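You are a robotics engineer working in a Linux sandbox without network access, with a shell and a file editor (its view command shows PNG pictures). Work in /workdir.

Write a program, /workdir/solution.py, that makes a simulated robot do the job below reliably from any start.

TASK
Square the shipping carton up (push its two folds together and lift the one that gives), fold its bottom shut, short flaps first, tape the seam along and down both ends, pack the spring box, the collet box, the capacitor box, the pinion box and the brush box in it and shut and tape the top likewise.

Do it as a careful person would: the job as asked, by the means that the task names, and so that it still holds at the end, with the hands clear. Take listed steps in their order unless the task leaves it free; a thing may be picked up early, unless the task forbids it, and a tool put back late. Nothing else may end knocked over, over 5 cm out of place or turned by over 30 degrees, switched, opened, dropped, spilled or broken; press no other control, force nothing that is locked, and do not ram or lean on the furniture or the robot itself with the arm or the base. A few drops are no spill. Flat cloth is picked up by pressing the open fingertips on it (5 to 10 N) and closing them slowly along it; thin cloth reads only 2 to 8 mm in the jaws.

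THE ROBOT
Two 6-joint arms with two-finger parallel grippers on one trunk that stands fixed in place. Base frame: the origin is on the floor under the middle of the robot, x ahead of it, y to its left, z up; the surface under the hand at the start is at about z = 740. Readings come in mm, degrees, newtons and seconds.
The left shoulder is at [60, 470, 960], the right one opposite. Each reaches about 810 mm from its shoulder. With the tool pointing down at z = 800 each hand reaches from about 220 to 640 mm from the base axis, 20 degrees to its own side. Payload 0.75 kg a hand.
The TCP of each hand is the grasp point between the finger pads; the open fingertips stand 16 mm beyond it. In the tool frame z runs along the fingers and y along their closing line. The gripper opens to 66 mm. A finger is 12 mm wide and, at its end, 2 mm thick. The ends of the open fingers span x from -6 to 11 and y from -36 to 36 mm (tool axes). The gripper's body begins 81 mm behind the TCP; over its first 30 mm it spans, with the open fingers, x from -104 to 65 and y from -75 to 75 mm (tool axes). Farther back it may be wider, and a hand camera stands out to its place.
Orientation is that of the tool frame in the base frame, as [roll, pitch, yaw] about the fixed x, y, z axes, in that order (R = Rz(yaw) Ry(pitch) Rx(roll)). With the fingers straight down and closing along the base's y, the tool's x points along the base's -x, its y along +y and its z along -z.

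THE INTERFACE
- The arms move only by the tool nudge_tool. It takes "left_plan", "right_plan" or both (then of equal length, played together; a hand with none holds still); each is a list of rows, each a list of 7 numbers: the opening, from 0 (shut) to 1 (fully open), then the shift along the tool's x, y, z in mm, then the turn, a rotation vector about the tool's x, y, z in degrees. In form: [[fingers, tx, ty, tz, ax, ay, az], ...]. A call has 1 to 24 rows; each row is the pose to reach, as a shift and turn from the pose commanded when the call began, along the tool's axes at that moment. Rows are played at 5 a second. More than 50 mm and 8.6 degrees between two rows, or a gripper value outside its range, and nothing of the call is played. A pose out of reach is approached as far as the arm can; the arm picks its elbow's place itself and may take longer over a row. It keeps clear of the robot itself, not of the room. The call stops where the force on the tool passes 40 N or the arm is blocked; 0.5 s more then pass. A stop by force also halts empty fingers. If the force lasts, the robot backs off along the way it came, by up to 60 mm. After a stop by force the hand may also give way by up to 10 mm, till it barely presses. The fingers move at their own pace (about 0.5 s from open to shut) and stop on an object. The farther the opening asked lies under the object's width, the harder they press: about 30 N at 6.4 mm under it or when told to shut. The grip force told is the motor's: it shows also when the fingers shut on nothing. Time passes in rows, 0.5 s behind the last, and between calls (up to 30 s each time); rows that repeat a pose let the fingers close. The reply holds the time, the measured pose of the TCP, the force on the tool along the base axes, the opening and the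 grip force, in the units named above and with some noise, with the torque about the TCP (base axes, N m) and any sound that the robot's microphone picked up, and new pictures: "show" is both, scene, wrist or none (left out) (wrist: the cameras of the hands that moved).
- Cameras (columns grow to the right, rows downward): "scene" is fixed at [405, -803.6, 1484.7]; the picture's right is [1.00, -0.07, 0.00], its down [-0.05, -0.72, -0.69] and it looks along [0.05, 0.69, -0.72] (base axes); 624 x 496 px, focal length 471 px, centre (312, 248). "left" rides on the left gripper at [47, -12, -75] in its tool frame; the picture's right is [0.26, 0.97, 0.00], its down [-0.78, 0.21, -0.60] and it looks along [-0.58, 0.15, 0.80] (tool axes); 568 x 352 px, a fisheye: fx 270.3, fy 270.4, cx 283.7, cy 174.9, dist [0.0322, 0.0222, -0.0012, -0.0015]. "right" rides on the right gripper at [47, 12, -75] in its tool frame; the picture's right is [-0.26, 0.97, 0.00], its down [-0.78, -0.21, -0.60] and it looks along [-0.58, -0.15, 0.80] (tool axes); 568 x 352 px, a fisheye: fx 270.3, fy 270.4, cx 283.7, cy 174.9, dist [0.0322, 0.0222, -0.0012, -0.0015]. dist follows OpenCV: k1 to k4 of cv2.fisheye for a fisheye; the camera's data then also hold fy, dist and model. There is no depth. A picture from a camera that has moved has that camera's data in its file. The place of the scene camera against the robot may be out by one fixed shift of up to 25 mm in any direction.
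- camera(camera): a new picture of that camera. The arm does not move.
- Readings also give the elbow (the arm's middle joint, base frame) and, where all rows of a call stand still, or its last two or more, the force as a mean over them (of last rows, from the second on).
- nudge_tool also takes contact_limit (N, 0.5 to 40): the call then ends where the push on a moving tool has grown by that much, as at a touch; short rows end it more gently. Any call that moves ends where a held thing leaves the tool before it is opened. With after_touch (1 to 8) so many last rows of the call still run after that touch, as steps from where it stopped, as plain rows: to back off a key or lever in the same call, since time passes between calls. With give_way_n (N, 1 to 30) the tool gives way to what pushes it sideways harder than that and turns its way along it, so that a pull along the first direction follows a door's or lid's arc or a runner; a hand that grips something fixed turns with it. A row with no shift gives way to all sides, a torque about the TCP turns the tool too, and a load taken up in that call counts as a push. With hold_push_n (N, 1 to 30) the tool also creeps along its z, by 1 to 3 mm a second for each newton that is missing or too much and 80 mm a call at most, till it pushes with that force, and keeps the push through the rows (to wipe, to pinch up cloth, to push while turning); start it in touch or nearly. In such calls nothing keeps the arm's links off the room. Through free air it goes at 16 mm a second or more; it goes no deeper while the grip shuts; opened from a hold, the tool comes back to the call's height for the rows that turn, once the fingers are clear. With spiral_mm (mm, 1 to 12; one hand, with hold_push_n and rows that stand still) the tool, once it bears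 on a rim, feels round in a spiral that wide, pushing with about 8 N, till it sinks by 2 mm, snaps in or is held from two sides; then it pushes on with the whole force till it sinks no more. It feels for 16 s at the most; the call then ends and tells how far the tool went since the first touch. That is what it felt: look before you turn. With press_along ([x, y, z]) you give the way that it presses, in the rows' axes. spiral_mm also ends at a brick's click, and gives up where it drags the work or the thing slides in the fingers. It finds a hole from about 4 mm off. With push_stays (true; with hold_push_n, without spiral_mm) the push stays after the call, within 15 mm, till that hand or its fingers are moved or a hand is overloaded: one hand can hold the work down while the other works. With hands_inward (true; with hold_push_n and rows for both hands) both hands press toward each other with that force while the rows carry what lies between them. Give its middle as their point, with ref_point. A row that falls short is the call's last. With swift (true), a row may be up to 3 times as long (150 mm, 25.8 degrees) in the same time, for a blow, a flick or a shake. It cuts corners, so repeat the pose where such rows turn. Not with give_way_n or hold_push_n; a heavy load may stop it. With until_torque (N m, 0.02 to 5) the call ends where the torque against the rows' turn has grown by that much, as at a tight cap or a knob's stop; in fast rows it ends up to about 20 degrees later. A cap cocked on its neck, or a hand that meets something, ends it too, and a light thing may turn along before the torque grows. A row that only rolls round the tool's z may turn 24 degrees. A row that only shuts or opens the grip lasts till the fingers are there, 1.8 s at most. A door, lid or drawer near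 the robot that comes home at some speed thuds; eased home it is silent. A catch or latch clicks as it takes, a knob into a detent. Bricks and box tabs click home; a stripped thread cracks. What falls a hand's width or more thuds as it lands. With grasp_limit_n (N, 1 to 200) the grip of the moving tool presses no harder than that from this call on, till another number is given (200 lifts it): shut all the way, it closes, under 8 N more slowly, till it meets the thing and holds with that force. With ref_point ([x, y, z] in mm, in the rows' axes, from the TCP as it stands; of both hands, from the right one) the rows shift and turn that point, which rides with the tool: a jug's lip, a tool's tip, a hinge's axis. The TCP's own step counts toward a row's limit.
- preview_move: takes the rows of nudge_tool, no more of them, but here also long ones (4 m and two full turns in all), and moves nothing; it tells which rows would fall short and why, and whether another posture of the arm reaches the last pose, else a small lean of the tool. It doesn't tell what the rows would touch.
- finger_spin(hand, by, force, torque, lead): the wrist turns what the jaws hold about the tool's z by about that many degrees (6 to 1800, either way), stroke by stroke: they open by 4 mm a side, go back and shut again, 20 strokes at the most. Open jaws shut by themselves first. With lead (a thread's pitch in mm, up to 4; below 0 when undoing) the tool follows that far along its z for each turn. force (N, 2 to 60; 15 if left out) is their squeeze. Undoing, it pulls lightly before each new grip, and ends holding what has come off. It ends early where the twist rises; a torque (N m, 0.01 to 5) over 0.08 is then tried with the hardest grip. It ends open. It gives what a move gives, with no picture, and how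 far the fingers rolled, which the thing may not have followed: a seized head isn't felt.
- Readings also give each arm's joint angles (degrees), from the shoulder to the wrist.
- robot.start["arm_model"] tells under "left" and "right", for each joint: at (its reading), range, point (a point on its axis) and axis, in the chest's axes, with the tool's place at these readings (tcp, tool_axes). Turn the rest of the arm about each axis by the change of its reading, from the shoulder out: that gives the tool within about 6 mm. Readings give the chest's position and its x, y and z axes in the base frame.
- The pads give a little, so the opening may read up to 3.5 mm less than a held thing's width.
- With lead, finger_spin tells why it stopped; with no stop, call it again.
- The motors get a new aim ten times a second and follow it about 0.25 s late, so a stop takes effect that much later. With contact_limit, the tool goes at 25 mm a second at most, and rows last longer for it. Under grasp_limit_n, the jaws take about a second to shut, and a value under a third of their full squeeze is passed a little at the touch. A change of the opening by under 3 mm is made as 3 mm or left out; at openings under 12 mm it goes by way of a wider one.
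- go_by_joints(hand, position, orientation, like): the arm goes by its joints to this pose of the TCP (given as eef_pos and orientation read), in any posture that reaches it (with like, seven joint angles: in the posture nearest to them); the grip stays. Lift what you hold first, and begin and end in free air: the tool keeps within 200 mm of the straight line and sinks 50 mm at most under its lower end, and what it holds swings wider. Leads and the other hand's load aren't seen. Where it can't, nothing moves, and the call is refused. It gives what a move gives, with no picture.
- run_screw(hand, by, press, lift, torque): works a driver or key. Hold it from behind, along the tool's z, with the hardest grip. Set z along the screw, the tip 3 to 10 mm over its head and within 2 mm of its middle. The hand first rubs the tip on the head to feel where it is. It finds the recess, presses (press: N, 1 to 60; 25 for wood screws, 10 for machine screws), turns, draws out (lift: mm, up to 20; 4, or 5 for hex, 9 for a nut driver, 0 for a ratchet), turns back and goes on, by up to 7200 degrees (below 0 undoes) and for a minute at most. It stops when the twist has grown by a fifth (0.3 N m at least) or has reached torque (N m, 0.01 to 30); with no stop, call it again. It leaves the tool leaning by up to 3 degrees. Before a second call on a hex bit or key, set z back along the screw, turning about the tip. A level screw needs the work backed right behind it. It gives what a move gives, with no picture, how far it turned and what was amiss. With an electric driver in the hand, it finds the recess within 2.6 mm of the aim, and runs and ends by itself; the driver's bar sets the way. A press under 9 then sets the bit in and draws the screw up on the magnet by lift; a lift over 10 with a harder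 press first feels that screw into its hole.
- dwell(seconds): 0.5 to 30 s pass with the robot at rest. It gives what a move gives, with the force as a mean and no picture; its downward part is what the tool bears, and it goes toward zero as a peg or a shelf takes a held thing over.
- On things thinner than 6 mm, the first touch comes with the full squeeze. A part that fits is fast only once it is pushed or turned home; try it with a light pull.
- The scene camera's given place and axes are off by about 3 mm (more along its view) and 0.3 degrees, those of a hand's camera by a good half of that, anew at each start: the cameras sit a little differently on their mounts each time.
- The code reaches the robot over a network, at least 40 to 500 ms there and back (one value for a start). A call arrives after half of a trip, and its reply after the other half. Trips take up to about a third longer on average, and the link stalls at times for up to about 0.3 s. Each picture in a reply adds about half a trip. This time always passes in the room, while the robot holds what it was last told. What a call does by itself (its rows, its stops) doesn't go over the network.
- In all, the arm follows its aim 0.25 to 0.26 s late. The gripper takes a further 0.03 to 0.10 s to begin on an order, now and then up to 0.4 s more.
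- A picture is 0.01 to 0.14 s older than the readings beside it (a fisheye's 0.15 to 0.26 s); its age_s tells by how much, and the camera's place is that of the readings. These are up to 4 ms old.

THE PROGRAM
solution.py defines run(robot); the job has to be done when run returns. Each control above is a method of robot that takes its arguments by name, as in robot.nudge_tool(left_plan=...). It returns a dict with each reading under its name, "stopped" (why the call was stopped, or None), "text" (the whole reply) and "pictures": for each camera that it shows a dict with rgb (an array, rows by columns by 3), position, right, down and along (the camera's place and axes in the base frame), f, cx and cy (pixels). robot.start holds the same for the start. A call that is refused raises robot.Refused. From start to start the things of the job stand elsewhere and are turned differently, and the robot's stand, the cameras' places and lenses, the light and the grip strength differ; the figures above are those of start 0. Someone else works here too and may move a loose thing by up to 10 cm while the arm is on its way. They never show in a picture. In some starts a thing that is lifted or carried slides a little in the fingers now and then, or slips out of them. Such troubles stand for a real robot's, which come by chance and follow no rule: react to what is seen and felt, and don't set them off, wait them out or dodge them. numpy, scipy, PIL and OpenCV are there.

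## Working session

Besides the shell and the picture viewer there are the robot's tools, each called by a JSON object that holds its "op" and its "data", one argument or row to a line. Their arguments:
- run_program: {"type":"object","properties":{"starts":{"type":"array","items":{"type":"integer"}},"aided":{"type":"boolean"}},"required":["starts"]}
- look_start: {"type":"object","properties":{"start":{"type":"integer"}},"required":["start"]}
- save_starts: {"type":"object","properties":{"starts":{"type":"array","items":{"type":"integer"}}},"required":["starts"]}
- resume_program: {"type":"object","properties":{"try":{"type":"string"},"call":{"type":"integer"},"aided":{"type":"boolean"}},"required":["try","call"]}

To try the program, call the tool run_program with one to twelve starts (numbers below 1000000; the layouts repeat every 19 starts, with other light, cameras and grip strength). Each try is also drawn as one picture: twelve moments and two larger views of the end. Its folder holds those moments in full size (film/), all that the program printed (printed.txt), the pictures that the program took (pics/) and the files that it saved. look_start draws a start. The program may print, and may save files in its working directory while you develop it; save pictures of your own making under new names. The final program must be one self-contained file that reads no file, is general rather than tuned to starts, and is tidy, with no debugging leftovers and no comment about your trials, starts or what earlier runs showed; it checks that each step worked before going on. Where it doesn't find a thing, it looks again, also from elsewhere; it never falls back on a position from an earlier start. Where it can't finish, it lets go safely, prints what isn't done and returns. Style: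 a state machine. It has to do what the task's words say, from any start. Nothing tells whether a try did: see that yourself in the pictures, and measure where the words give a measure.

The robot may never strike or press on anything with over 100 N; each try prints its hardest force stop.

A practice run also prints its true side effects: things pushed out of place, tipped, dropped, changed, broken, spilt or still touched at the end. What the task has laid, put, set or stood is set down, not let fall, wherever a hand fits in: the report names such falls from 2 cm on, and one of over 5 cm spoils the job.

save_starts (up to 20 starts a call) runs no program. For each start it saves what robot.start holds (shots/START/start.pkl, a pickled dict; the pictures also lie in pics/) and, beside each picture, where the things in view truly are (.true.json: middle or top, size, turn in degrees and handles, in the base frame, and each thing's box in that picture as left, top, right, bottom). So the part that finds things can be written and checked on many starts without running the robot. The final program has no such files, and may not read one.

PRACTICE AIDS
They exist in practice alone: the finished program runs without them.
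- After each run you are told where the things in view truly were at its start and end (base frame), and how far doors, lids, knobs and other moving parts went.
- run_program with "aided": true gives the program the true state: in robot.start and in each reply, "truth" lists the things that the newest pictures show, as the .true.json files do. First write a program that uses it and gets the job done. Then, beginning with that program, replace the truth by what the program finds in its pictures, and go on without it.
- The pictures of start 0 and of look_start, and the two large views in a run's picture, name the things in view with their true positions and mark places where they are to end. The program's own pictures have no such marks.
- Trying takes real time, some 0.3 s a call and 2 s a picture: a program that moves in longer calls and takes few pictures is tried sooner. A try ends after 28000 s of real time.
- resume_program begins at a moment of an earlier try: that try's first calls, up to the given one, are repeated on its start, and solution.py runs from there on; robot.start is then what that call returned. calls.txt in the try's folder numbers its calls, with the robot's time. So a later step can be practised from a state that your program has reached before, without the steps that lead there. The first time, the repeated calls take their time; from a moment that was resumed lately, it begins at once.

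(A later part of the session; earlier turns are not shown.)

```bash
cd /workdir; md5sum solution.py; ls runs | tail -30; cat dev/verify.py
```

```text
3352444b27e703043ad3c93eb635fc69  solution.py
113_start111
113_start112
113_start113
113_start115
113_start116
113_start119
114_start1001
114_start1002
114_start1003
114_start1004
114_start1005
114_start1006
114_start1007
114_start1008
114_start1009
114_start1010
114_start1011
114_start1012
115_start1013
115_start1014
115_start1015
115_start1016
115_start1017
115_start1018
115_start1019
115_start20003
115_start31337
115_start47010
115_start555555
115_start900001
"""verify.py RUN: from the pictures of unaided tries: bottom tape (2), packed carton (2), top tape (2)"""
import sys,glob,json,cv2,numpy as np
def num(f): return int(f.split('/')[-1].split('_')[0])
rows=[]
for d in sorted(glob.glob(f'/workdir/runs/{sys.argv[1]}*')):
    fs=sorted(glob.glob(d+'/pics/*.png'),key=num); J=[json.load(open(f[:-4]+'.json')) for f in fs]
    checks=[i for i,(f,j) in enumerate(zip(fs,J)) if f.endswith('right.png') and fs[i-1].endswith('left.png') and j['along'][1]>0.75 and j['position'][0]>440 and j['position'][1]<-380 and j['position'][2]<1130 and -0.65<j['along'][2]<-0.1]
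    stows=[i for i,(f,j) in enumerate(zip(fs,J)) if f.endswith('right.png') and fs[i-1].endswith('right.png') and fs[i-2].endswith('scene.png') and fs[i+1].endswith('scene.png') and np.hypot(j['position'][0]-440,j['position'][1]+160)<190 and j['position'][2]>960]
    def im(i,box=(100,0,468,300)):
        a=cv2.imread(fs[i])[box[1]:box[3],box[0]:box[2]]; return cv2.resize(a,(300,245),interpolation=cv2.INTER_AREA)
    s=stows[-1]; b=[c for c in checks if c<stows[0]][-1]; t=checks[-1]
    row=np.hstack([im(b-1),im(b),im(s,(70,0,500,352)),im(s+2),im(t-1),im(t)])
    cv2.putText(row,d.split('start')[-1]+f' checks {len(checks)} stows {len(stows)}',(4,16),0,0.55,(0,255,255),2); rows.append(row)
for k in range(0,len(rows),6): cv2.imwrite(f'/tmp/v{k//6}.png',np.vstack(rows[k:k+6]))
```

```bash
cd /workdir; sed -n 1,300p src/40_job.py
```

```text
# ---------------------------------------------------------------- the job

def pinch(flap, along, height, lean, facing):
    """The hand that takes a flap by its faces, leaning in the flap's plane."""
    return flap @ Pose(np.array([along, 0, height]), axes(-Z * cos(lean) - X * sin(lean), facing * X))


def leaning(place, toward, lean, front=-Z):
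    """The hand whose wrist leans from the vertical toward a level direction, with its camera toward `front`."""
    return Pose(place, axes(-Z * cos(lean) - toward * sin(lean), front))


def peering(place, target, roll=0.0):
    """The hand whose camera looks at a target from a place."""
    sight = unit(np.subtract(target, place))
    attitude = axes(sight, -sight * [1, 1, 0]) @ turn(Z, roll) @ turn(Y, 22)
    return Pose(place + attitude @ [-47, 0, 91], attitude)


def astray(thing, other, distance, angle):
    return norm(thing.pose.p - other.pose.p) > distance or thing.pose.angle_to(other.pose) > angle


class Job:
    """The state machine. A state does one step; `decide` names the next from what has been seen and felt since."""

    WORK, WORK_YAW = np.array([445.0, -160.0]), -45.0
    PARKED = np.array([-25, -45, 120, 0, 85, 0.0])
    TRIES = {"clear": 14, "pack": 12, "seek": 8, "place": 7}

    def __init__(self, robot):
        self.rig = Rig(robot)
        self.left, self.right = self.rig.arms
        self.sides = {self.left: -1, self.right: 1}
        self.eyes = Eyes(self.rig)
        self.rig.obstacles = lambda: self.clutter() + (self.carton.blocks() if self.carton else [])
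        self.carton, self.guesses, self.places = None, [], []
        self.gun = self.gun_home = self.gun_hold = None
        self.boxes, self.packed, self.load, self.held = {}, set(), [], None
        self.taped, self.fresh_tape, self.seam_shift = 0, False, np.zeros(3)
        self.tries = Counter()

    def run(self):
        while state := self.decide():
            name = state.__name__
            self.tries[name] += 1
            if self.tries[name] > self.TRIES.get(name, 5):
                return self.give_up(name)
            self.note(state)
            try:
                state()
            except (Setback, ValueError, self.rig.robot.Refused) as setback:
                print(f"{name}: {setback}")
                self.tries["reach"] += isinstance(setback, Unreachable)
                self.retreat()
        self.retreat()
        print("The carton is packed, shut and taped.")

    def decide(self):
        if self.carton is None:
            return self.survey
        if self.held:
            return self.put_back
        if self.gun_hold is not None:
            return self.tape if not self.guesses and self.next_step() == self.tape else self.put_gun
        if self.guesses:
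            return self.inspect
        if self.gun is None or self.missing():
            return self.seek
        step = self.next_step()
        return self.take_gun if step == self.tape or self.gun_misplaced() else step

    def next_step(self):
        """What the carton needs next."""
        carton = self.carton
        short, long = min(carton.bends[0:4:2]), min(carton.bends[1:4:2])
        if self.taped == 2:
            return None
        if carton.lying and carton.shear < 14:
            if any(map(self.in_the_way, self.boxes.items())):
                return self.clear
            return self.slide if carton.shear < 6 and astray(carton, self.at_opening(), 22, 7) else self.open_up
        if self.taped == 1 and not carton.has_bottom:
            return self.swing if astray(carton, self.at_turning(), 25, 10) else self.turn_over
        if self.fresh_tape and not carton.lying:
            return self.check_tape
        leeway = np.array((25, 10) if long > 40 else (35, 14)) / (1 + self.tries["reach"])
        if carton.lying or astray(carton, self.at_work(), *leeway):
            return self.place
        if carton.shear < 81:
            return self.square_up
        if long > 40:
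            return self.tape
        if self.taped and self.boxes:
            return self.splay if max(carton.bends[1:4:2]) > -35 else self.pack
        if short > 80 or max(carton.bends[1:4:2]) > 25:
            return self.fold_long
        return self.crease_short if short < 18 else self.fold_short

    def retreat(self):
        """Stops pushing, lets go of the carton and takes the free hands away; notes a load that is gone."""
        rig = self.rig
        laden = [arm for arm in rig.arms if len(arm.cargo)]
        low = [arm for arm in rig.arms if arm.pose.p[2] < TABLE + 230 and arm not in laden]
        if low:
            with suppress(Setback, rig.robot.Refused):
                rig.move({arm: arm.pose for arm in low})
                rig.jaws({arm: (arm.opening + 14) / 66 for arm in low})
                rig.move({arm: [arm.pose.back(30), arm.pose.back(30) + 110 * Z] for arm in low}, step=15)
        for arm in laden:
            with suppress(Setback, rig.robot.Refused):
                rig.move({arm: arm.pose + np.clip(TABLE + 330 - arm.pose.p[2], 0, 110) * Z}, step=15)
            if arm.opening < 12:
                if self.gun_hold is not None:
                    self.gun = None
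                    self.hold_gun(None)
                self.held, arm.cargo = None, np.zeros((0, 4))
        for arm in [arm for arm in rig.arms[::-1] if not len(arm.cargo)]:
            with suppress(Setback, rig.robot.Refused):
                self.park(arm)

    def give_up(self, name):
        for step in [self.put_back] * bool(self.held) + [self.put_gun] * (self.gun_hold is not None) + [self.retreat]:
            with suppress(Setback, self.rig.robot.Refused):
                step()
        undone = ["the bottom is not shut and taped"] * (self.taped < 1)
        undone += [f"the {box} box is not packed" for box in BOXES if box not in self.packed]
        undone += ["the top is not shut and taped"] * (self.taped < 2) or ["the tape gun is not back in its place"]
        print(f"Giving up at '{name}':", "; ".join(undone) + ".")

    def clutter(self, but=None):
        """The loose things on the table and in the carton."""
        blocks = [box.blocks()[0] for name, box in self.boxes.items() if name != but]
        blocks += [Block(self.carton.pose @ block.pose, block.half) for block in self.load]
        return blocks + (self.gun.bulk() if self.gun and self.gun_hold is None and but != "gun" else [])

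    def missing(self):
        return [name for name in BOXES if name not in self.boxes and name not in self.packed]

    def within(self, place):
        """Whether a place lies in the open carton."""
        room = Block(self.carton.pose, np.array([Carton.LENGTH, Carton.WIDTH, Carton.HEIGHT]) / 2)
        return self.carton.has_bottom and not self.carton.lying and gap(room, place) < 0

    def covers(self):
        """What may hide the carton: the loose things, and the tape gun in the hand."""
        return self.clutter() + ([] if self.gun_hold is None else Gun(self.right.pose @ self.gun_hold.inverse()).bulk())

    def park(self, *arms):
        for arm in arms:
            self.rig.travel(arm, self.PARKED, grip=1.0)

    def at_work(self, yaw=WORK_YAW):
        """The carton standing at the work place."""
        height = Carton.ON_BOTTOM if self.carton.has_bottom else Carton.ON_FLAPS
        return self.carton.moved(upright([*self.WORK, TABLE + height], yaw))

    def at_opening(self):
        """The flat carton at the nearest place where both hands reach its folds, clear of the tape gun."""
        flat = self.carton
        place = np.clip(flat.pose.p, [435, -185, 0], [455, -110, 1000])
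        pose = Pose(place, flat.pose.R).turned(Z, np.clip(flat.yaw, -97, -85) - flat.yaw)
        while pose.p[1] < -70 and min(gap(block, pose.at([275, 0, 0])) for block in self.gun.bulk()) < 55:
            pose = pose + 5 * Y
        return flat.moved(pose)

    def at_turning(self):
        return self.carton.moved(self.at_work(-70).pose + 20 * Y)

    # ---- looking

    # Places for the hands' cameras: to see the carton; to search the table (with aim and roll); to calibrate (with roll).
    LOOKOUTS = {"left": [(380, 260, 1100), (400, 150, 1120), (450, 260, 1100), (300, 100, 1150)],
                "right": [(190, -270, 1130), (200, -150, 1150), (150, -400, 1150), (400, -450, 1120)]}
    TOUR = {"left": [((250, 50, 1200), (500, 0), -90), ((350, 350, 1150), (450, 50), -90),
                     ((400, 125, 1200), (350, 0), 180), ((450, 125, 1150), (500, 300), -90)],
            "right": [((300, -375, 1150), (600, -400), 90), ((330, -250, 1150), (445, -160), 0),
                      ((400, -600, 1200), (650, -450), 90), ((400, -600, 1200), (400, -550), 0)]}
    CALIBRATION = [(400, 150, 1120, 0), (300, 100, 1000, 50), (300, 100, 1000, -50), (430, 60, 1050, 110), (430, 60, 1050, -110)]

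    def peer(self, arm, place, target, roll=0.0):
        self.rig.begin(arm, {0: [arm.within_reach(peering(np.array(place, float), target, roll))]}, 1.0)

    def survey(self):
        """Finds the flat carton, and the errors of cameras and arms from how the hands see it."""
        rig, eyes, again = self.rig, self.eyes, self.tries["survey"] - 1
        for arm in rig.arms:
            rig.travel(arm, self.PARKED + [-20 * (again % 3), 0, -15 * (again % 2), 0, 0, 0], grip=1.0)
        scene, = eyes.views("scene")
        eyes.balance([scene], ())
        flat = Carton(upright([460, -220, TABLE + 6.6], -80) @ Pose(np.zeros(3), turn(X, 90)), 2.0, (0.0,) * 8)
        carton, share = eyes.locate([scene], "carton", flat, radius=240, turns=range(-48, 49, 8))
        if share < eyes.FAINT:
            raise Setback("the flat carton is not in sight")
        eyes.balance([scene], carton.blocks())
        shots = {arm: [] for arm in rig.arms}
        for arm, side in self.sides.items():
            for x, y, z, roll in self.CALIBRATION:
                self.peer(arm, (x, -125 - side * (y + 125), z + 15 * again), carton.pose.p + 50 * Y * (side < 0), roll)
                shots[arm].append((arm.joints, eyes.views(arm.name)[0]))
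            self.park(arm)
        if astray(eyes.locate(eyes.views("scene"), "carton", carton)[0], carton, 6, 2):
            raise Setback("the carton has moved")
        self.carton = eyes.calibrate(scene, carton, shots)

    def seek(self):
        """Looks for the tape gun and the boxes whose places are not known, each time from elsewhere."""
        self.park(*self.rig.arms)
        views = self.eyes.views("scene")
        look = self.tries["seek"] - 1 + sum(self.tries["lost", name] // 2 for name in self.missing())
        for arm in self.rig.arms:
            place, target, roll = self.TOUR[arm.name][look % 4]
            self.peer(arm, place, (*target, TABLE), roll)
        views += self.eyes.views("left", "right")
        if self.gun is None:
            gun, share = self.eyes.find(views, "gun", [Gun(upright([0, 0, TABLE + Gun.ON_SIDE], 0))], self.rig.obstacles())
            if share < self.eyes.FAINT:
                raise Setback("the tape gun is not in sight")
            self.gun = gun
        for name in self.missing():
            box, share = self.eyes.find(views, name, Box.shapes(name), self.rig.obstacles())
            if share >= self.eyes.FAINT and not self.within(box.pose.p):
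                self.boxes[name] = box
            elif self.within(self.carton.pose.p):
                self.look_inside(name)
        if self.missing():
            raise Setback("a box is not in sight")
        if len(self.places) < 100:
            self.places = self.eyes.free_places(views, self.rig.obstacles())
        del self.tries["seek"]

    def look_inside(self, name):
        """Looks for a box in the carton. One that has fallen in is to be packed anew, if a grip fits it."""
        self.park(self.left)
        views, middle = [], self.carton.pose
        for place, target in (([15, -75, 260], [0, 30, -20]), ([-15, 15, 250], [0, -20, -20])):
            self.peer(self.right, middle.at(place), middle.at(target))
            views += self.eyes.views("right")
        box, share = self.eyes.find(views, name, Box.shapes(name, TABLE + 6) + Box.shapes(name, TABLE + 36), self.rig.obstacles())
        found = share >= self.eyes.FAINT and self.within(box.pose.p)
        self.tries["inside", name] += found
        if found and self.tries["inside", name] < 4 and self.best_grip(self.right, name, box)[0] > 0:
            self.boxes[name] = box
        elif found or self.tries["seek"] > 4 and any(map(self.within, spots(views, name, TABLE + 35))):
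            self.packed.add(name)

    def inspect(self):
        """Looks at the carton with all three cameras, from lookouts that leave the scene camera's sight free."""
        corners = np.array([self.carton.corner(*signs) for signs in itertools.product((1, -1), repeat=2)])
        sight = np.linspace(corners, self.eyes.scene_place, 20).reshape(-1, 3)
        for arm in self.rig.arms:
            def hiding(place):
                balls = arm.balls(arm.posture(arm.within_reach(peering(np.array(place, float), self.carton.pose.p))))
                return (np.linalg.norm(sight[:, None] - balls[:, :3], axis=2) < balls[:, 3] + 15).any(1).sum()

            places = sorted(self.LOOKOUTS[arm.name], key=hiding)
            self.peer(arm, places[(self.tries["inspect"] - 1) % len(places)], self.carton.pose.p)
        carton, share = self.eyes.carton(self.eyes.views("scene", "left", "right"), self.guesses, self.clutter())
        if share < self.eyes.FAINT:
            raise Setback("the carton is not in sight")
        self.carton, self.guesses = carton, []
        del self.tries["inspect"]

    def confirm(self, *arms):
        """Looks whether the carton is still in its place, just before the hands touch it."""
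        views = self.eyes.views("scene", *[arm.name for arm in arms])
        carton, share = self.eyes.locate(views, "carton", self.carton, self.covers())
        if share >= self.eyes.FAINT and not astray(carton, self.carton, 14, 6):
            return
        self.tries["doubt"] += share < self.eyes.PLAIN
        if share >= self.eyes.PLAIN or self.tries["doubt"] < 4:
            self.expect(carton)
            self.done()
            raise Setback("the carton is not as it was")

    def expect(self, *outcomes):
        """Notes how the carton may be after the step that begins now, the intended way first."""
        self.guesses = [*outcomes, self.carton]

    def done(self):
        """Takes the carton to be as intended till it is looked at."""
        self.carton = self.guesses[0]

    def feel_flap(self, *arms):
        if not all(0.8 < arm.opening < 10 for arm in arms):
            raise Setback("the fingers have missed the flap")

    # ---- the boxes

    # In the order of packing: along, across, the hand's lean and heading. The tall boxes keep out of the short flaps' way.
    SLOTS = {"spring": (-69, -32, 19, 180), "collet": (-30, 35, -11, 270), "capacitor": (31, 36, -11, 270),
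             "pinion": (0, -45, 10, 270), "brush": (70, -32, 19, 0)}

    def box_grips(self, name, box, packing):
        """The grips that fit a box, the plainer ones first; to pack it, the hand has to lean clear of the short flaps."""
        quarters = [q for q in (0, 2, 1, 3) if box.size[1 - q % 2] <= (box.size[1] if packing else 56)]
        if packing:
            return [(quarter, self.SLOTS[name][2]) for quarter in quarters]
```

```bash
cd /workdir; sed -n 300,720p src/40_job.py
```

```text
            return [(quarter, self.SLOTS[name][2]) for quarter in quarters]
        grips = [*itertools.product(quarters, (0, 12, -12, 24, -24, 35, -35), (0, 12, -12), [0]),
                 *itertools.product(quarters, (0, 12, -12), [0], (8, -8, 16, -16))]
        return sorted(grips, key=lambda grip: np.abs(grip[1:]) @ [1, 2, 4] + 3 * box.size[1 - grip[0] % 2])

    def span(self, box, grip):
        """How far the jaws open for a box."""
        return min(box.size[1 - grip[0] % 2] + (14 if self.within(box.pose.p) else 24), 66)

    def rate_grip(self, arm, box, grip, blocks):
        """How easily a hand takes a box that lies so among blocks, or sets it down there."""
        hand = box.pose @ box.grip(*grip)
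        reach = 3 + 0.7 * arm.slack(hand)
        if reach < 0:
            return reach
        spread = self.span(box, grip) / 2
        fingers = hand.at([[x * (6 + 0.4 * back), y * (spread + 3 + 0.3 * back), -back]
                           for x in (-1, 0, 1) for y in (-1, 1) for back in (0, 15, 30, 60)])
        room = 3 * min(gap(block, fingers).min() for block in blocks)
        return room if room < 0 else min(reach, room, arm.ease([hand + 70 * Z, hand], blocks), 12)

    def best_grip(self, arm, name, box, packing=False, blocks=None):
        best, blocks = (-np.inf, None), blocks or self.clutter(but=name) + self.carton.blocks()
        for grip in self.box_grips(name, box, packing):
            best = max(best, (self.rate_grip(arm, box, grip, blocks), grip), key=lambda pair: pair[0])
            if best[0] >= 12:
                break
        return best

    def spot(self, arm, name, guess):
        """Finds a box on the table with the camera of the hand above it, and notes its place."""
        self.boxes.pop(name, None)
        views, covers = self.eyes.views(arm.name), self.rig.obstacles()
        found = self.eyes.locate(views, name, guess, covers, 42)
        if found[1] < self.eyes.PLAIN:
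            shapes = Box.shapes(name, guess.pose.p[2] - guess.size[2] / 2)
            found = max(found, self.eyes.find(views, name, shapes, covers), key=lambda result: result[1])
        if found[1] < self.eyes.FAINT + 0.1 - 0.07 * self.tries["lost", name]:
            self.tries["lost", name] += 1
            raise Setback(f"the {name} box is not where it was")
        self.boxes[name] = found[0]
        return found[0]

    def pick(self, arm, name, grip):
        """Takes up a box; gives the hand's pose in the box's frame."""
        rig, known = self.rig, self.boxes[name]
        hand, width = known.pose @ known.grip(*grip), known.size[1 - grip[0] % 2]
        rig.begin(arm, {0: [hand.back(85), hand + 28 * Z, hand]}, self.span(known, grip) / 66)
        box = self.spot(arm, name, known)
        if astray(box, known, 25, 20) or any(box.size != known.size):
            raise Setback(f"the {name} box is not as it was")
        del self.boxes[name]
        hand, hold = box.pose @ box.grip(*grip), box.grip(*grip[:2])
        rig.move({arm: hand + 28 * Z})
        rig.settle([arm])
        rig.move({arm: hand}, step=10)
        rig.jaws({arm: 0.0})
        self.note(("picked", name, grip))
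        if abs(arm.opening + 1.5 - width) > 5:
            raise Setback(f"the fingers have missed the {name} box")
        self.held, arm.cargo = (arm, name, box, hold), np.array([[*hold.inverse().p, 42]])
        rig.move({arm: hand + (180 if self.within(box.pose.p) else 80) * Z}, step=15)
        return hold

    def set_down(self, hand, height):
        """Lowers the held box till it stands, lets go and rises by a height."""
        rig, arm = self.rig, self.held[0]
        rig.move({arm: hand + 22 * Z}, step=18)
        rig.settle([arm])
        if arm.opening < 12:
            raise Setback("the box has slipped out")
        rig.move({arm: Goal(hand, push=-2 * Z)}, step=6)
        self.note(("down", self.held[1]))
        rig.jaws({arm: (arm.opening + 11) / 66}, 3)
        self.held, arm.cargo = None, np.zeros((0, 4))
        rig.move({arm: hand + height * Z}, step=18)

    def put_back(self, place=None):
        """Sets the held box on the table, by default where it was taken from."""
        arm, name, box, hold = self.held
        box = place or box
        self.rig.begin(arm, {0: [box.pose @ hold + 80 * Z, box.pose @ hold]})
        self.set_down(box.pose @ hold, 45)
        self.rig.move({arm: (box.pose @ hold).back(85)})
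        self.spot(arm, name, box)
        self.park(arm)

    def shift_box(self, name, wish, radius, wanted):
        """Moves a box, by whichever arm can, to the free place nearest to a wished one where it is wanted."""
        box, blocks = self.boxes[name], self.clutter(but=name) + self.carton.blocks()
        places = [np.r_[place[:2], box.pose.p[2]] for place in self.places if norm(place[:2] - wish) < radius]
        places = [place for place in places if min(gap(block, place) for block in blocks) > norm(box.size[:2]) / 2 + 12]
        places.sort(key=lambda place: norm(place[:2] - wish))
        for arm in self.rig.arms:
            rating, grip = self.best_grip(arm, name, box)
            for place, yaw in itertools.product(places if rating > 0 else [], range(0, 360, 20)):
                moved = box.moved(upright(place, yaw))
                if self.rate_grip(arm, moved, grip[:2], blocks) > 6 and wanted(moved):
                    self.park(self.rig.arms[arm is self.left])
                    self.pick(arm, name, grip)
                    self.put_back(moved)
                    return True
        return False

    def in_the_way(self, item, margin=0):
        """Whether a box lies where the carton or a hand needs room, or could not be fetched later."""
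        (name, box), flat = item, self.at_opening()
        opened = Carton(upright([*self.WORK, TABLE + Carton.ON_BOTTOM], self.WORK_YAW), 90.0, (0, -55, 0, -55) + (90,) * 4)
        zones = [Block(upright([*self.WORK, TABLE], -55), np.array([185.0, 125, 60])),
                 Block(upright(flat.corner(-1, -1), flat.yaw), np.array([85.0, 45, 60])),
                 Block(upright(flat.pose.at([0, 0, 50]), flat.yaw), np.array([195.0, 190, 60])),
                 Block(upright(self.carton.pose.p, self.carton.yaw), np.array([195.0, 135, 60]))]
        return min(gap(zone, box.footprint()).min() for zone in zones) < margin or \
            self.best_grip(self.left, name, box, blocks=opened.blocks())[0] < 1 + margin / 5

    def clear(self):
        """Moves a box that is in the way to the left."""
        boxes = sorted(filter(self.in_the_way, self.boxes.items()), key=lambda item: -item[1].pose.p[1])
        for margin, (name, _) in itertools.product((28, 10), boxes):
            if self.shift_box(name, [420, 260], 330, lambda box: not self.in_the_way((name, box), margin)):
                return
        raise Setback("a box cannot be moved out of the way")

    def pack(self):
        """Packs the next box with the right hand, or has it moved to where that hand can take it."""
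        for name in [name for name in self.SLOTS if name in self.boxes]:
            if self.boxes[name].size[2] > BOXES[name][2] and self.tries["topple", name] < 3 and self.topple(name):
                return
            rating, grip = self.best_grip(self.right, name, self.boxes[name], True)
            if rating > 3:
                return self.stow(name, grip)
            if self.shift_box(name, self.WORK + [-75, 215], 90, lambda box: self.best_grip(self.right, name, box, True)[0] > 9):
                return
        raise Setback("no box can be passed to the right hand")

    def topple(self, name):
        """Tips a box over that has landed on its side or end, where there is room; so tall, it would stop the short flaps."""
        rig, box, blocks = self.rig, self.boxes[name], self.clutter(but=name) + self.carton.blocks()
        (length, thickness, height), (along, across, _) = box.size, box.pose.R.T
        onward = across * np.sign(across @ (self.carton.pose.p - box.pose.p))
        pivot, top = box.pose.p + (thickness * onward - height * Z) / 2, box.pose.p + height / 2 * Z + 2 * onward
        swept = np.linspace(top, pivot + height * onward + thickness * Z, 6)
        if min(gap(block, swept + side * length / 2 * along).min() for block in blocks for side in (-1, 1)) < 4:
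            return False
        arc = [pivot + turn(np.cross(Z, onward), angle) @ (top - pivot) for angle in (0, 20, 40, 60)]
        for arm, lean, facing in itertools.product(rig.arms, (5, 20), (1, -1)):
            way = [leaning(place, unit((arm.shoulder - top) * [1, 1, 0]), lean, facing * Z) for place in [top + 30 * Z] + arc]
            if arm.ease(way, blocks) > 3:
                self.park(rig.arms[arm is self.left])
                rig.begin(arm, {0: way}, 0.0)
                rig.settle([arm])
                del self.boxes[name]
                self.tries["topple", name] += 1
                rig.move({arm: [Goal(hand, push=-3 * Z) for hand in way[1:]] + [way[0], way[0] + 120 * Z]}, step=6)
                return True
        return False

    def stow(self, name, grip):
        """Sets a box in its slot. The hand tilts and comes down from the middle, to keep clear of the walls."""
        rig, arm, (along, across, _, facing) = self.rig, self.right, self.SLOTS[name]
        floor = -Carton.ON_BOTTOM + Carton.BOARD * (1 + (abs(along) > 0))
        inward = turn(Y, -7 * np.sign(along)) if facing % 180 else turn(X, 7 * np.sign(across))
        box = self.boxes[name].moved(upright([along, across, floor + self.boxes[name].size[2] / 2], facing - 90 * grip[0]))
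        slot = Pose(box.pose.p + 3 * Z, inward @ box.pose.R)
        self.park(self.left)
        hand = self.carton.pose @ slot @ self.pick(arm, name, grip)
        above = hand + self.carton.pose.R @ [-0.1 * along, -0.25 * across, 180]
        rig.begin(arm, {0: [above, hand]})
        self.confirm(arm)
        self.expect()
        rig.settle([arm])
        self.set_down(hand, 180)
        if any(map(self.within, spots(self.eyes.views(arm.name), name, TABLE + 35))):
            self.packed.add(name)
            self.load += box.blocks()
            del self.tries["pack"]

    # ---- the carton

    def slide(self):
        """Drags the flat carton under the fingertips to where it is opened; from afar, first with the right hand alone."""
        rig, carton, target, arms = self.rig, self.carton, self.at_opening(), self.rig.arms
        if norm(carton.pose.at([-130, 0, 30]) - self.left.shoulder) > 715:
            target, arms = carton.moved(Pose(target.pose.p + 12 * Y, carton.pose.R)), [self.right]

        def hand(arm, stage, choice):
            (lean, facing), place = choice, stage.pose.at([130 * self.sides[arm] * (len(arms) - 1), 5, 30])
            return leaning(place, unit((arm.shoulder - place) * [1, 1, 0]), lean, facing * Z)

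        def way(arm, choice):
            return [hand(arm, carton, choice) + 70 * Z, hand(arm, carton, choice), hand(arm, target, choice)]

        choices = list(itertools.product((10, 20, 28, 35), (-1, 1)))
        self.park(*[arm for arm in rig.arms if arm not in arms])
        grip = 0.0 if len(arms) > 1 else 1.0
        chosen = {arm: rig.begin(arm, {c: way(arm, c) for c in choices}, grip, self.clutter(), enough=15) for arm in arms}
        self.confirm(*arms)
        self.expect(target)
        rig.move({arm: hand(arm, carton, chosen[arm]) + 20 * Z for arm in arms})
        rig.move({arm: Goal(hand(arm, carton, chosen[arm]), push=-5 * Z) for arm in arms}, step=8)
        self.note(list(chosen.values()))
        goals = {arm: hand(arm, target, chosen[arm]) for arm in arms}
        rig.move({arm: Goal(goal, push=2 * unit(goal.p - arm.target.p + 0.1) - 5 * Z) for arm, goal in goals.items()}, step=10)
        self.note("dragged")
        rig.move({arm: [arm.pose + 10 * Z, arm.pose + 70 * Z] for arm in arms}, step=15)
        self.done()

    def open_up(self):
        """Pushes the flat carton's folds together and lifts the right one, between the fingertips, till the short walls stand."""
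        rig, left, right, carton = self.rig, self.left, self.right, self.carton
        along, _, front = carton.pose.R.T
        again, raised = self.tries["open_up"] - 1, max(carton.shear, 2)
        openings = {left: 3.0, right: 14.0 - 3 * (again % 2)}

        def nail(arm, place):
            """The hand whose inner fingertip is at a place."""
            outward = self.sides[arm] * along
            return leaning(place + (openings[arm] / 2 + 2) * (outward * cos(30) - Z * sin(30)), outward, 30, front)

        def squeeze(poses, force, weight):
            return {arm: Goal(pose, push=-force * self.sides[arm] * along - weight * (arm is left or raised < 4) * Z)
                    for arm, pose in poses.items()}

        def span():
            return along @ (right.pose.p - left.pose.p)

        folds = {arm: carton.corner(side, side) for arm, side in self.sides.items()}
        folds[left][2] = TABLE + (openings[left] + 4) * sin(30)
        starts = {arm: nail(arm, folds[arm] + 12 * side * along) for arm, side in self.sides.items()}
        for arm, start in starts.items():
            rig.begin(arm, {0: [start + 70 * Z, start]}, openings[arm] / 66)
        self.confirm(left, right)
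        self.expect(*[carton.sheared(shear).settled() for shear in (62, 45, 30, 16)])
        rig.move({arm: start + 20 * Z for arm, start in starts.items()})
        rig.settle(rig.arms)
        rig.move(squeeze(starts, 0, 8), step=8)
        self.note(("down", round(span())))
        level, shut = right.pose.p[2] - starts[right].p[2], span() - 24
        touches = {arm: arm.pose - 12 * side * along for arm, side in self.sides.items()}
        for force in (6, 9):
            rig.move(squeeze(touches, force, 4), step=6)
            touches = {arm: arm.pose for arm in rig.arms}
            self.note(("touch", round(span() - shut)))
        hinge = touches[left].p + (Carton.LENGTH + 3) * along
        hinge += front * (front @ (touches[right].p - hinge)) + (TABLE + Carton.BOARD + level - hinge[2]) * Z

        def cage(angle, force, lean=30, opening=24, weight=0):
            fold = hinge + Carton.WIDTH * (along * cos(angle) + Z * sin(angle))
            place = fold + (Carton.BOARD - opening / 2 * sin(lean)) * Z - 0.3 * opening * along
            return Goal(leaning(place, along, lean, front), opening / 66, -force * along - weight * Z)

        def stop(force):
            return Goal(touches[left], push=0.8 * force * along - 6 * Z)

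        if span() < shut - 30:
            raise Setback("the fingertips do not bear on both folds")
        hardest, low = 15 + 2 * again, max(raised, 11)
        rig.move({left: [stop(12), stop(hardest)],
                  right: [cage(low, force, 30, openings[right]) for force in (12, hardest)]}, step=6)
        self.note(("pushed", round(span() - shut)))
        rig.move({left: [stop(14), stop(9), stop(5)],
                  right: [cage(20, 14, 30, 16), cage(30, 9, 30, 20), cage(45, 4, 35)]}, step=8)
        self.note(("45", round(span() - shut)))
        if span() > shut - 44:
            rig.move({left: stop(6), right: [cage(20, 6), cage(5, 4)]}, step=10)
            raise Setback("the folds do not give")
        rig.move({left: stop(3),
                  right: [cage(angle, 3, lean, weight=2) for angle, lean in ((62, 40), (78, 45), (95, 45))]}, step=10)
        self.note("95")
        rig.wait(10)
        free = cage(74, 0, 45).pose + 5 * Z
        rig.move({left: stop(1), right: [cage(85, 0, 45), free, free + 85 * along]}, step=10)
        self.note("let go")
        rig.move({left: [touches[left] - 15 * along + 5 * Z, touches[left] - 25 * along + 90 * Z],
                  right: free + 90 * along + 50 * Z}, step=20)
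        self.done()

    def place(self):
        """Brings the carton to the work place, standing."""
        del self.tries["reach"]
        if self.carton.lying or min(self.carton.bends[1:4:2]) < 35:
            self.carry(self.at_work(self.WORK_YAW - 8 * (self.carton.shear < 75)))
        else:
            self.shove(self.at_work())

    def carry(self, target):
        """Moves the carton by a flap to where the target stands; by a flap that leans, or with a load, it stays on the table."""
        rig, arm, carton, lying = self.rig, self.right, self.carton, self.carton.lying
        flaps = [Carton.LEFT] if lying else [Carton.RIGHT, Carton.LEFT] + [Carton.FAR, Carton.NEAR] * carton.has_bottom
        flaps = [flap for flap in flaps if carton.bends[flap] < 35]
        dips, alongs = ((25, 35, 45), (-55,)) if lying else ((0,), (0, -45, 45))
        ways = {}
        for flap, dip, lean, along, facing in itertools.product(flaps, dips, (0, -20, 20, -40), alongs, (1, -1)):
            hold = pinch(carton.flap(flap), along, 35, lean, facing).turned(carton.flap(flap).R[:, 0], -dip) - 0.3 * dip * Z
            goal = pinch(target.flap(flap), along, 35, lean, facing)
            height = goal.p[2] + (65 if lying else 20 * (abs(carton.bends[flap]) < 25 and not self.packed))
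            ways[flap, dip, lean, along, facing] = [hold.back(80), hold, hold + (height - hold.p[2]) * Z,
                                                    goal + (height - goal.p[2]) * Z, goal, goal.back(75)]
        self.park(self.left)
        choice = rig.begin(arm, ways, 1.0)
        self.confirm(arm)
        self.expect(target)
        self.note(choice)
        _, hold, raised, above, goal, after = ways[choice]
        rig.move({arm: hold}, step=15)
        self.note("around")
        rig.move({arm: Goal(hold + 2.2 * choice[1] * Z, 0.0)}, step=18)
        rig.jaws({arm: 0.0}, 2)
        self.note("pinched")
        self.feel_flap(arm)
        rig.move({arm: [raised, above, goal.toward(above, 0.2)]}, step=18, sweep=5)
        self.note("carried")
        rig.move({arm: Goal(goal, push=-3 * Z)}, step=5)
        rig.jaws({arm: 0.5})
        rig.move({arm: after}, step=20)
        self.done()

    def square_up(self):
        """Shears the standing carton by its long flaps far past square, so that it springs back to square."""
        rig, carton = self.rig, self.carton
        flaps = {self.left: Carton.RIGHT, self.right: Carton.LEFT}
        leans = {self.left: (50, 56), self.right: (0, -8)}
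        along = Carton.LENGTH / 2 - np.clip(32 / np.tan(np.radians(min(carton.shear, 80))), 52, 78)
        square = self.at_work().bent(range(4), 0.0)._replace(shear=88.0)
        lifted = square.moved(square.pose + 15 * Z)

        def hand(arm, stage, lean, facing):
            flap = stage.flap(flaps[arm])
            return pinch(flap, along, 45, lean, facing).turned(flap.R[:, 0], -stage.bends[flaps[arm]])

        def goals(stages, force=0.0):
            apart = [unit(hand(self.right, stage, 0, 1).p - hand(self.left, stage, 0, 1).p) for stage in stages]
            return {arm: [Goal(hand(arm, stage, *choice), push=-force * self.sides[arm] * line)
                          for stage, line in zip(stages, apart)] for arm, choice in chosen.items()}

        def way(arm, choice):
            return [arm.within_reach(hand(arm, carton, *choice) + 70 * Z)] + [hand(arm, stage, *choice) for stage in stages]

        stages = [carton, carton.moved(carton.pose + 12 * Z)]
        stages += [lifted.sheared(shear) for shear in (max(carton.shear, 60), 90, 115, 139)]
        self.park(self.right)
        chosen = {arm: rig.begin(arm, {c: way(arm, c) for c in itertools.product(leans[arm], (1, -1))}, 0.55, enough=-4)
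                  for arm in flaps}
        self.note(list(chosen.values()))
        self.confirm(*flaps)
        self.expect(square)
        rig.move(goals(stages[:1]), step=15)
        rig.settle(rig.arms)
        rig.jaws({arm: 0.0 for arm in flaps}, 5)
        self.note("pinched")
        self.feel_flap(*flaps)
        rig.move(goals(stages[1:4], 2), step=10)
        self.note("90")
        rig.move(goals(stages[4:], 5), step=10)
        self.note("138")
        rig.wait(14)
        self.note("held")
        rig.move(goals([lifted.sheared(112), lifted, square]), step=12)
        self.note("down")
        rig.jaws({arm: 0.5 for arm in flaps})
        rig.move({arm: arm.target.back(35) + 50 * Z for arm in flaps}, step=15)
        self.done()

    def crease_short(self):
        """Bends a short flap inward by pinching it and rolling the hand about its crease."""
        rig, arm, carton = self.rig, self.right, self.carton
        flap = Carton.NEAR if carton.bends[Carton.NEAR] < 18 else Carton.FAR

        def hand(bend, along, lean, facing):
            return pinch(carton.flap(flap, bend), along, 40, lean, facing)

        start = carton.bends[flap]
        choices = itertools.product((0, -12, 12, -24, 24), (0, -8, 8, -16, 16), (1, -1))
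        self.park(self.left)
        choice = rig.begin(arm, {c: [hand(start, *c).back(80), hand(start, *c), hand(55, *c)] for c in choices}, 0.7,
                           avoid=[carton.blocks()[4 + long] for long in (Carton.LEFT, Carton.RIGHT)])
        self.note(choice)
        self.confirm(arm)
        self.expect(carton.bent([flap], 30.0))
        rig.move({arm: hand(start, *choice)}, step=20)
        rig.jaws({arm: 0.0}, 5)
        self.feel_flap(arm)
        rig.move({arm: [Goal(hand(bend, *choice), push=-10 * Z) for bend in np.linspace(start, 55, 5)]}, sweep=4)
        self.note("rolled")
        rig.wait(8)
        rig.move({arm: [hand(55, *choice), hand(31, *choice)]}, sweep=4)
        rig.jaws({arm: 0.35}, 3)
        rig.move({arm: [hand(31, *choice).back(60), hand(31, *choice).back(60) + 50 * Z]}, step=20)
        self.done()

    def fold_short(self):
        """Pushes both short flaps deep into the carton, so that they spring back to level; any higher, they jam the long ones."""
        rig, carton = self.rig, self.carton
        flaps = {self.left: Carton.NEAR, self.right: Carton.FAR}
        leans = {50: 42, 80: 45, 95: 48, 110: 48, 125: 42, 137: 33, 146: 24}

        def finger(arm, bend, radius, force):
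            """The hand leans so far that its body stays beyond the ends of the long flaps."""
            flap, lean = carton.flap(flaps[arm], bend), np.interp(bend, list(leans), list(leans.values()))
            return Goal(leaning(flap.at([0, 8, radius]), carton.wall(flaps[arm]).R[:, 1], lean), 0.0, -force * flap.R[:, 1])

        for arm in flaps:
            rig.begin(arm, {0: [finger(arm, -5, 110, 0).pose, finger(arm, 146, 52, 0).pose]}, 0.0)
        self.confirm(*flaps)
        self.expect(carton.bent(flaps.values(), 87.0))
        rig.move({arm: finger(arm, 10, 56, 0) for arm in flaps})
        rig.settle(rig.arms, 3)
        rig.move({arm: [finger(arm, bend, 52, bend / 14) for bend in leans] for arm in flaps}, step=8, sweep=4)
        self.note("deep")
        rig.wait(17)
        release = ((128, 52, 3), (100, 50, 0), (60, 52, 0), (0, 130, 0))
        rig.move({arm: [finger(arm, *stage) for stage in release] for arm in flaps}, step=14)
        self.done()

    def long_finger(self, arm, bend, radius, force, slant, face=1):
        """A shut hand that pushes at the outer (face 1) or inner (-1) face of the long flap on its side."""
        carton, side = self.carton, -self.sides[arm]
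        flap = carton.flap(Carton.LEFT if side > 0 else Carton.RIGHT, bend)
        along, across, _ = carton.pose.R.T
        lengthwise, outward = slant
        tool = -unit(Z + along * np.tan(np.radians(lengthwise)) + side * across * np.tan(np.radians(outward)))
```

```bash
cd /workdir; cat runs/115_start1014/printed.txt; cat runs/115_start1018/printed.txt; ls runs/115_start1018 runs/115_start1018/pics; tail -60 runs/115_start1018/calls.txt
```

```text
clear: a box cannot be moved out of the way
clear: a box cannot be moved out of the way
clear: a box cannot be moved out of the way
clear: a box cannot be moved out of the way
clear: a box cannot be moved out of the way
clear: a box cannot be moved out of the way
clear: a box cannot be moved out of the way
clear: a box cannot be moved out of the way
clear: a box cannot be moved out of the way
clear: a box cannot be moved out of the way
clear: a box cannot be moved out of the way
Giving up at 'clear': the bottom is not shut and taped; the spring box is not packed; the collet box is not packed; the capacitor box is not packed; the pinion box is not packed; the brush box is not packed; the top is not shut and taped.
crease_short: the fingers have missed the flap
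crease_short: the fingers have missed the flap
crease_short: the fingers have missed the flap
crease_short: the fingers have missed the flap
Giving up at 'crease_short': the bottom is not shut and taped; the spring box is not packed; the collet box is not packed; the capacitor box is not packed; the pinion box is not packed; the brush box is not packed; the top is not shut and taped.
runs/115_start1018:
calls.txt
film
film.png
pics
printed.txt
solution.py

runs/115_start1018/pics:
000_left.json
000_left.png
000_right.json
000_right.png
000_scene.json
000_scene.png
009_scene.json
009_scene.png
013_left.json
013_left.png
015_left.json
015_left.png
018_left.json
018_left.png
022_left.json
022_left.png
026_left.json
026_left.png
032_right.json
032_right.png
034_right.json
034_right.png
037_right.json
037_right.png
040_right.json
040_right.png
044_right.json
044_right.png
049_scene.json
049_scene.png
052_scene.json
052_scene.png
057_left.json
057_left.png
058_right.json
058_right.png
064_left.json
064_left.png
079_left.json
079_left.png
089_scene.json
089_scene.png
090_left.json
090_left.png
091_right.json
091_right.png
099_scene.json
099_scene.png
100_left.json
100_left.png
101_right.json
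101_right.png
105_scene.json
105_scene.png
106_left.json
106_left.png
107_right.json
107_right.png
127_scene.json
127_scene.png
128_left.json
128_left.png
129_right.json
129_right.png
132_scene.json
132_scene.png
133_right.json
133_right.png
145_scene.json
145_scene.png
146_left.json
146_left.png
147_right.json
147_right.png
154_scene.json
154_scene.png
155_left.json
155_left.png
156_right.json
156_right.png
173_scene.json
173_scene.png
174_left.json
174_left.png
175_right.json
175_right.png
179_scene.json
179_scene.png
180_right.json
180_right.png
192_scene.json
192_scene.png
193_left.json
193_left.png
194_right.json
194_right.png
198_scene.json
198_scene.png
199_right.json
199_right.png
212_scene.json
212_scene.png
213_left.json
213_left.png
214_right.json
214_right.png
218_scene.json
218_scene.png
219_right.json
219_right.png
232_scene.json
232_scene.png
233_left.json
233_left.png
234_right.json
234_right.png
238_scene.json
238_scene.png
239_right.json
239_right.png
252_scene.json
252_scene.png
253_left.json
253_left.png
254_right.json
254_right.png
258_scene.json
258_scene.png
259_right.json
259_right.png
272_scene.json
272_scene.png
273_left.json
273_left.png
274_right.json
274_right.png
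183 498.0 s nudge_tool
184 501.9 s nudge_tool
185 505.6 s nudge_tool
186 505.8 s camera
187 506.1 s camera
188 509.0 s nudge_tool
189 510.9 s nudge_tool
190 512.2 s nudge_tool
191 513.9 s nudge_tool
192 517.2 s nudge_tool
193 522.2 s nudge_tool
194 526.9 s nudge_tool
195 528.0 s nudge_tool
196 533.1 s nudge_tool
197 537.2 s nudge_tool
198 541.5 s nudge_tool
199 541.8 s camera
200 542.1 s camera
201 542.4 s camera
202 551.7 s nudge_tool
203 555.6 s nudge_tool
204 559.3 s nudge_tool
205 559.5 s camera
206 559.8 s camera
207 562.5 s nudge_tool
208 564.4 s nudge_tool
209 565.7 s nudge_tool
210 567.4 s nudge_tool
211 570.7 s nudge_tool
212 575.8 s nudge_tool
213 580.5 s nudge_tool
214 581.6 s nudge_tool
215 586.7 s nudge_tool
216 590.9 s nudge_tool
217 595.0 s nudge_tool
218 595.1 s camera
219 595.5 s camera
220 595.8 s camera
221 604.4 s nudge_tool
222 608.3 s nudge_tool
223 612.1 s nudge_tool
224 612.2 s camera
225 612.5 s camera
226 615.5 s nudge_tool
227 617.4 s nudge_tool
228 618.8 s nudge_tool
229 620.5 s nudge_tool
230 623.8 s nudge_tool
231 628.8 s nudge_tool
232 633.5 s nudge_tool
233 634.6 s nudge_tool
234 639.8 s nudge_tool
235 643.9 s nudge_tool
236 648.0 s nudge_tool
237 648.2 s camera
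238 648.5 s camera
239 648.8 s camera
240 656.4 s nudge_tool
241 660.5 s nudge_tool
242 665.6 s nudge_tool
```

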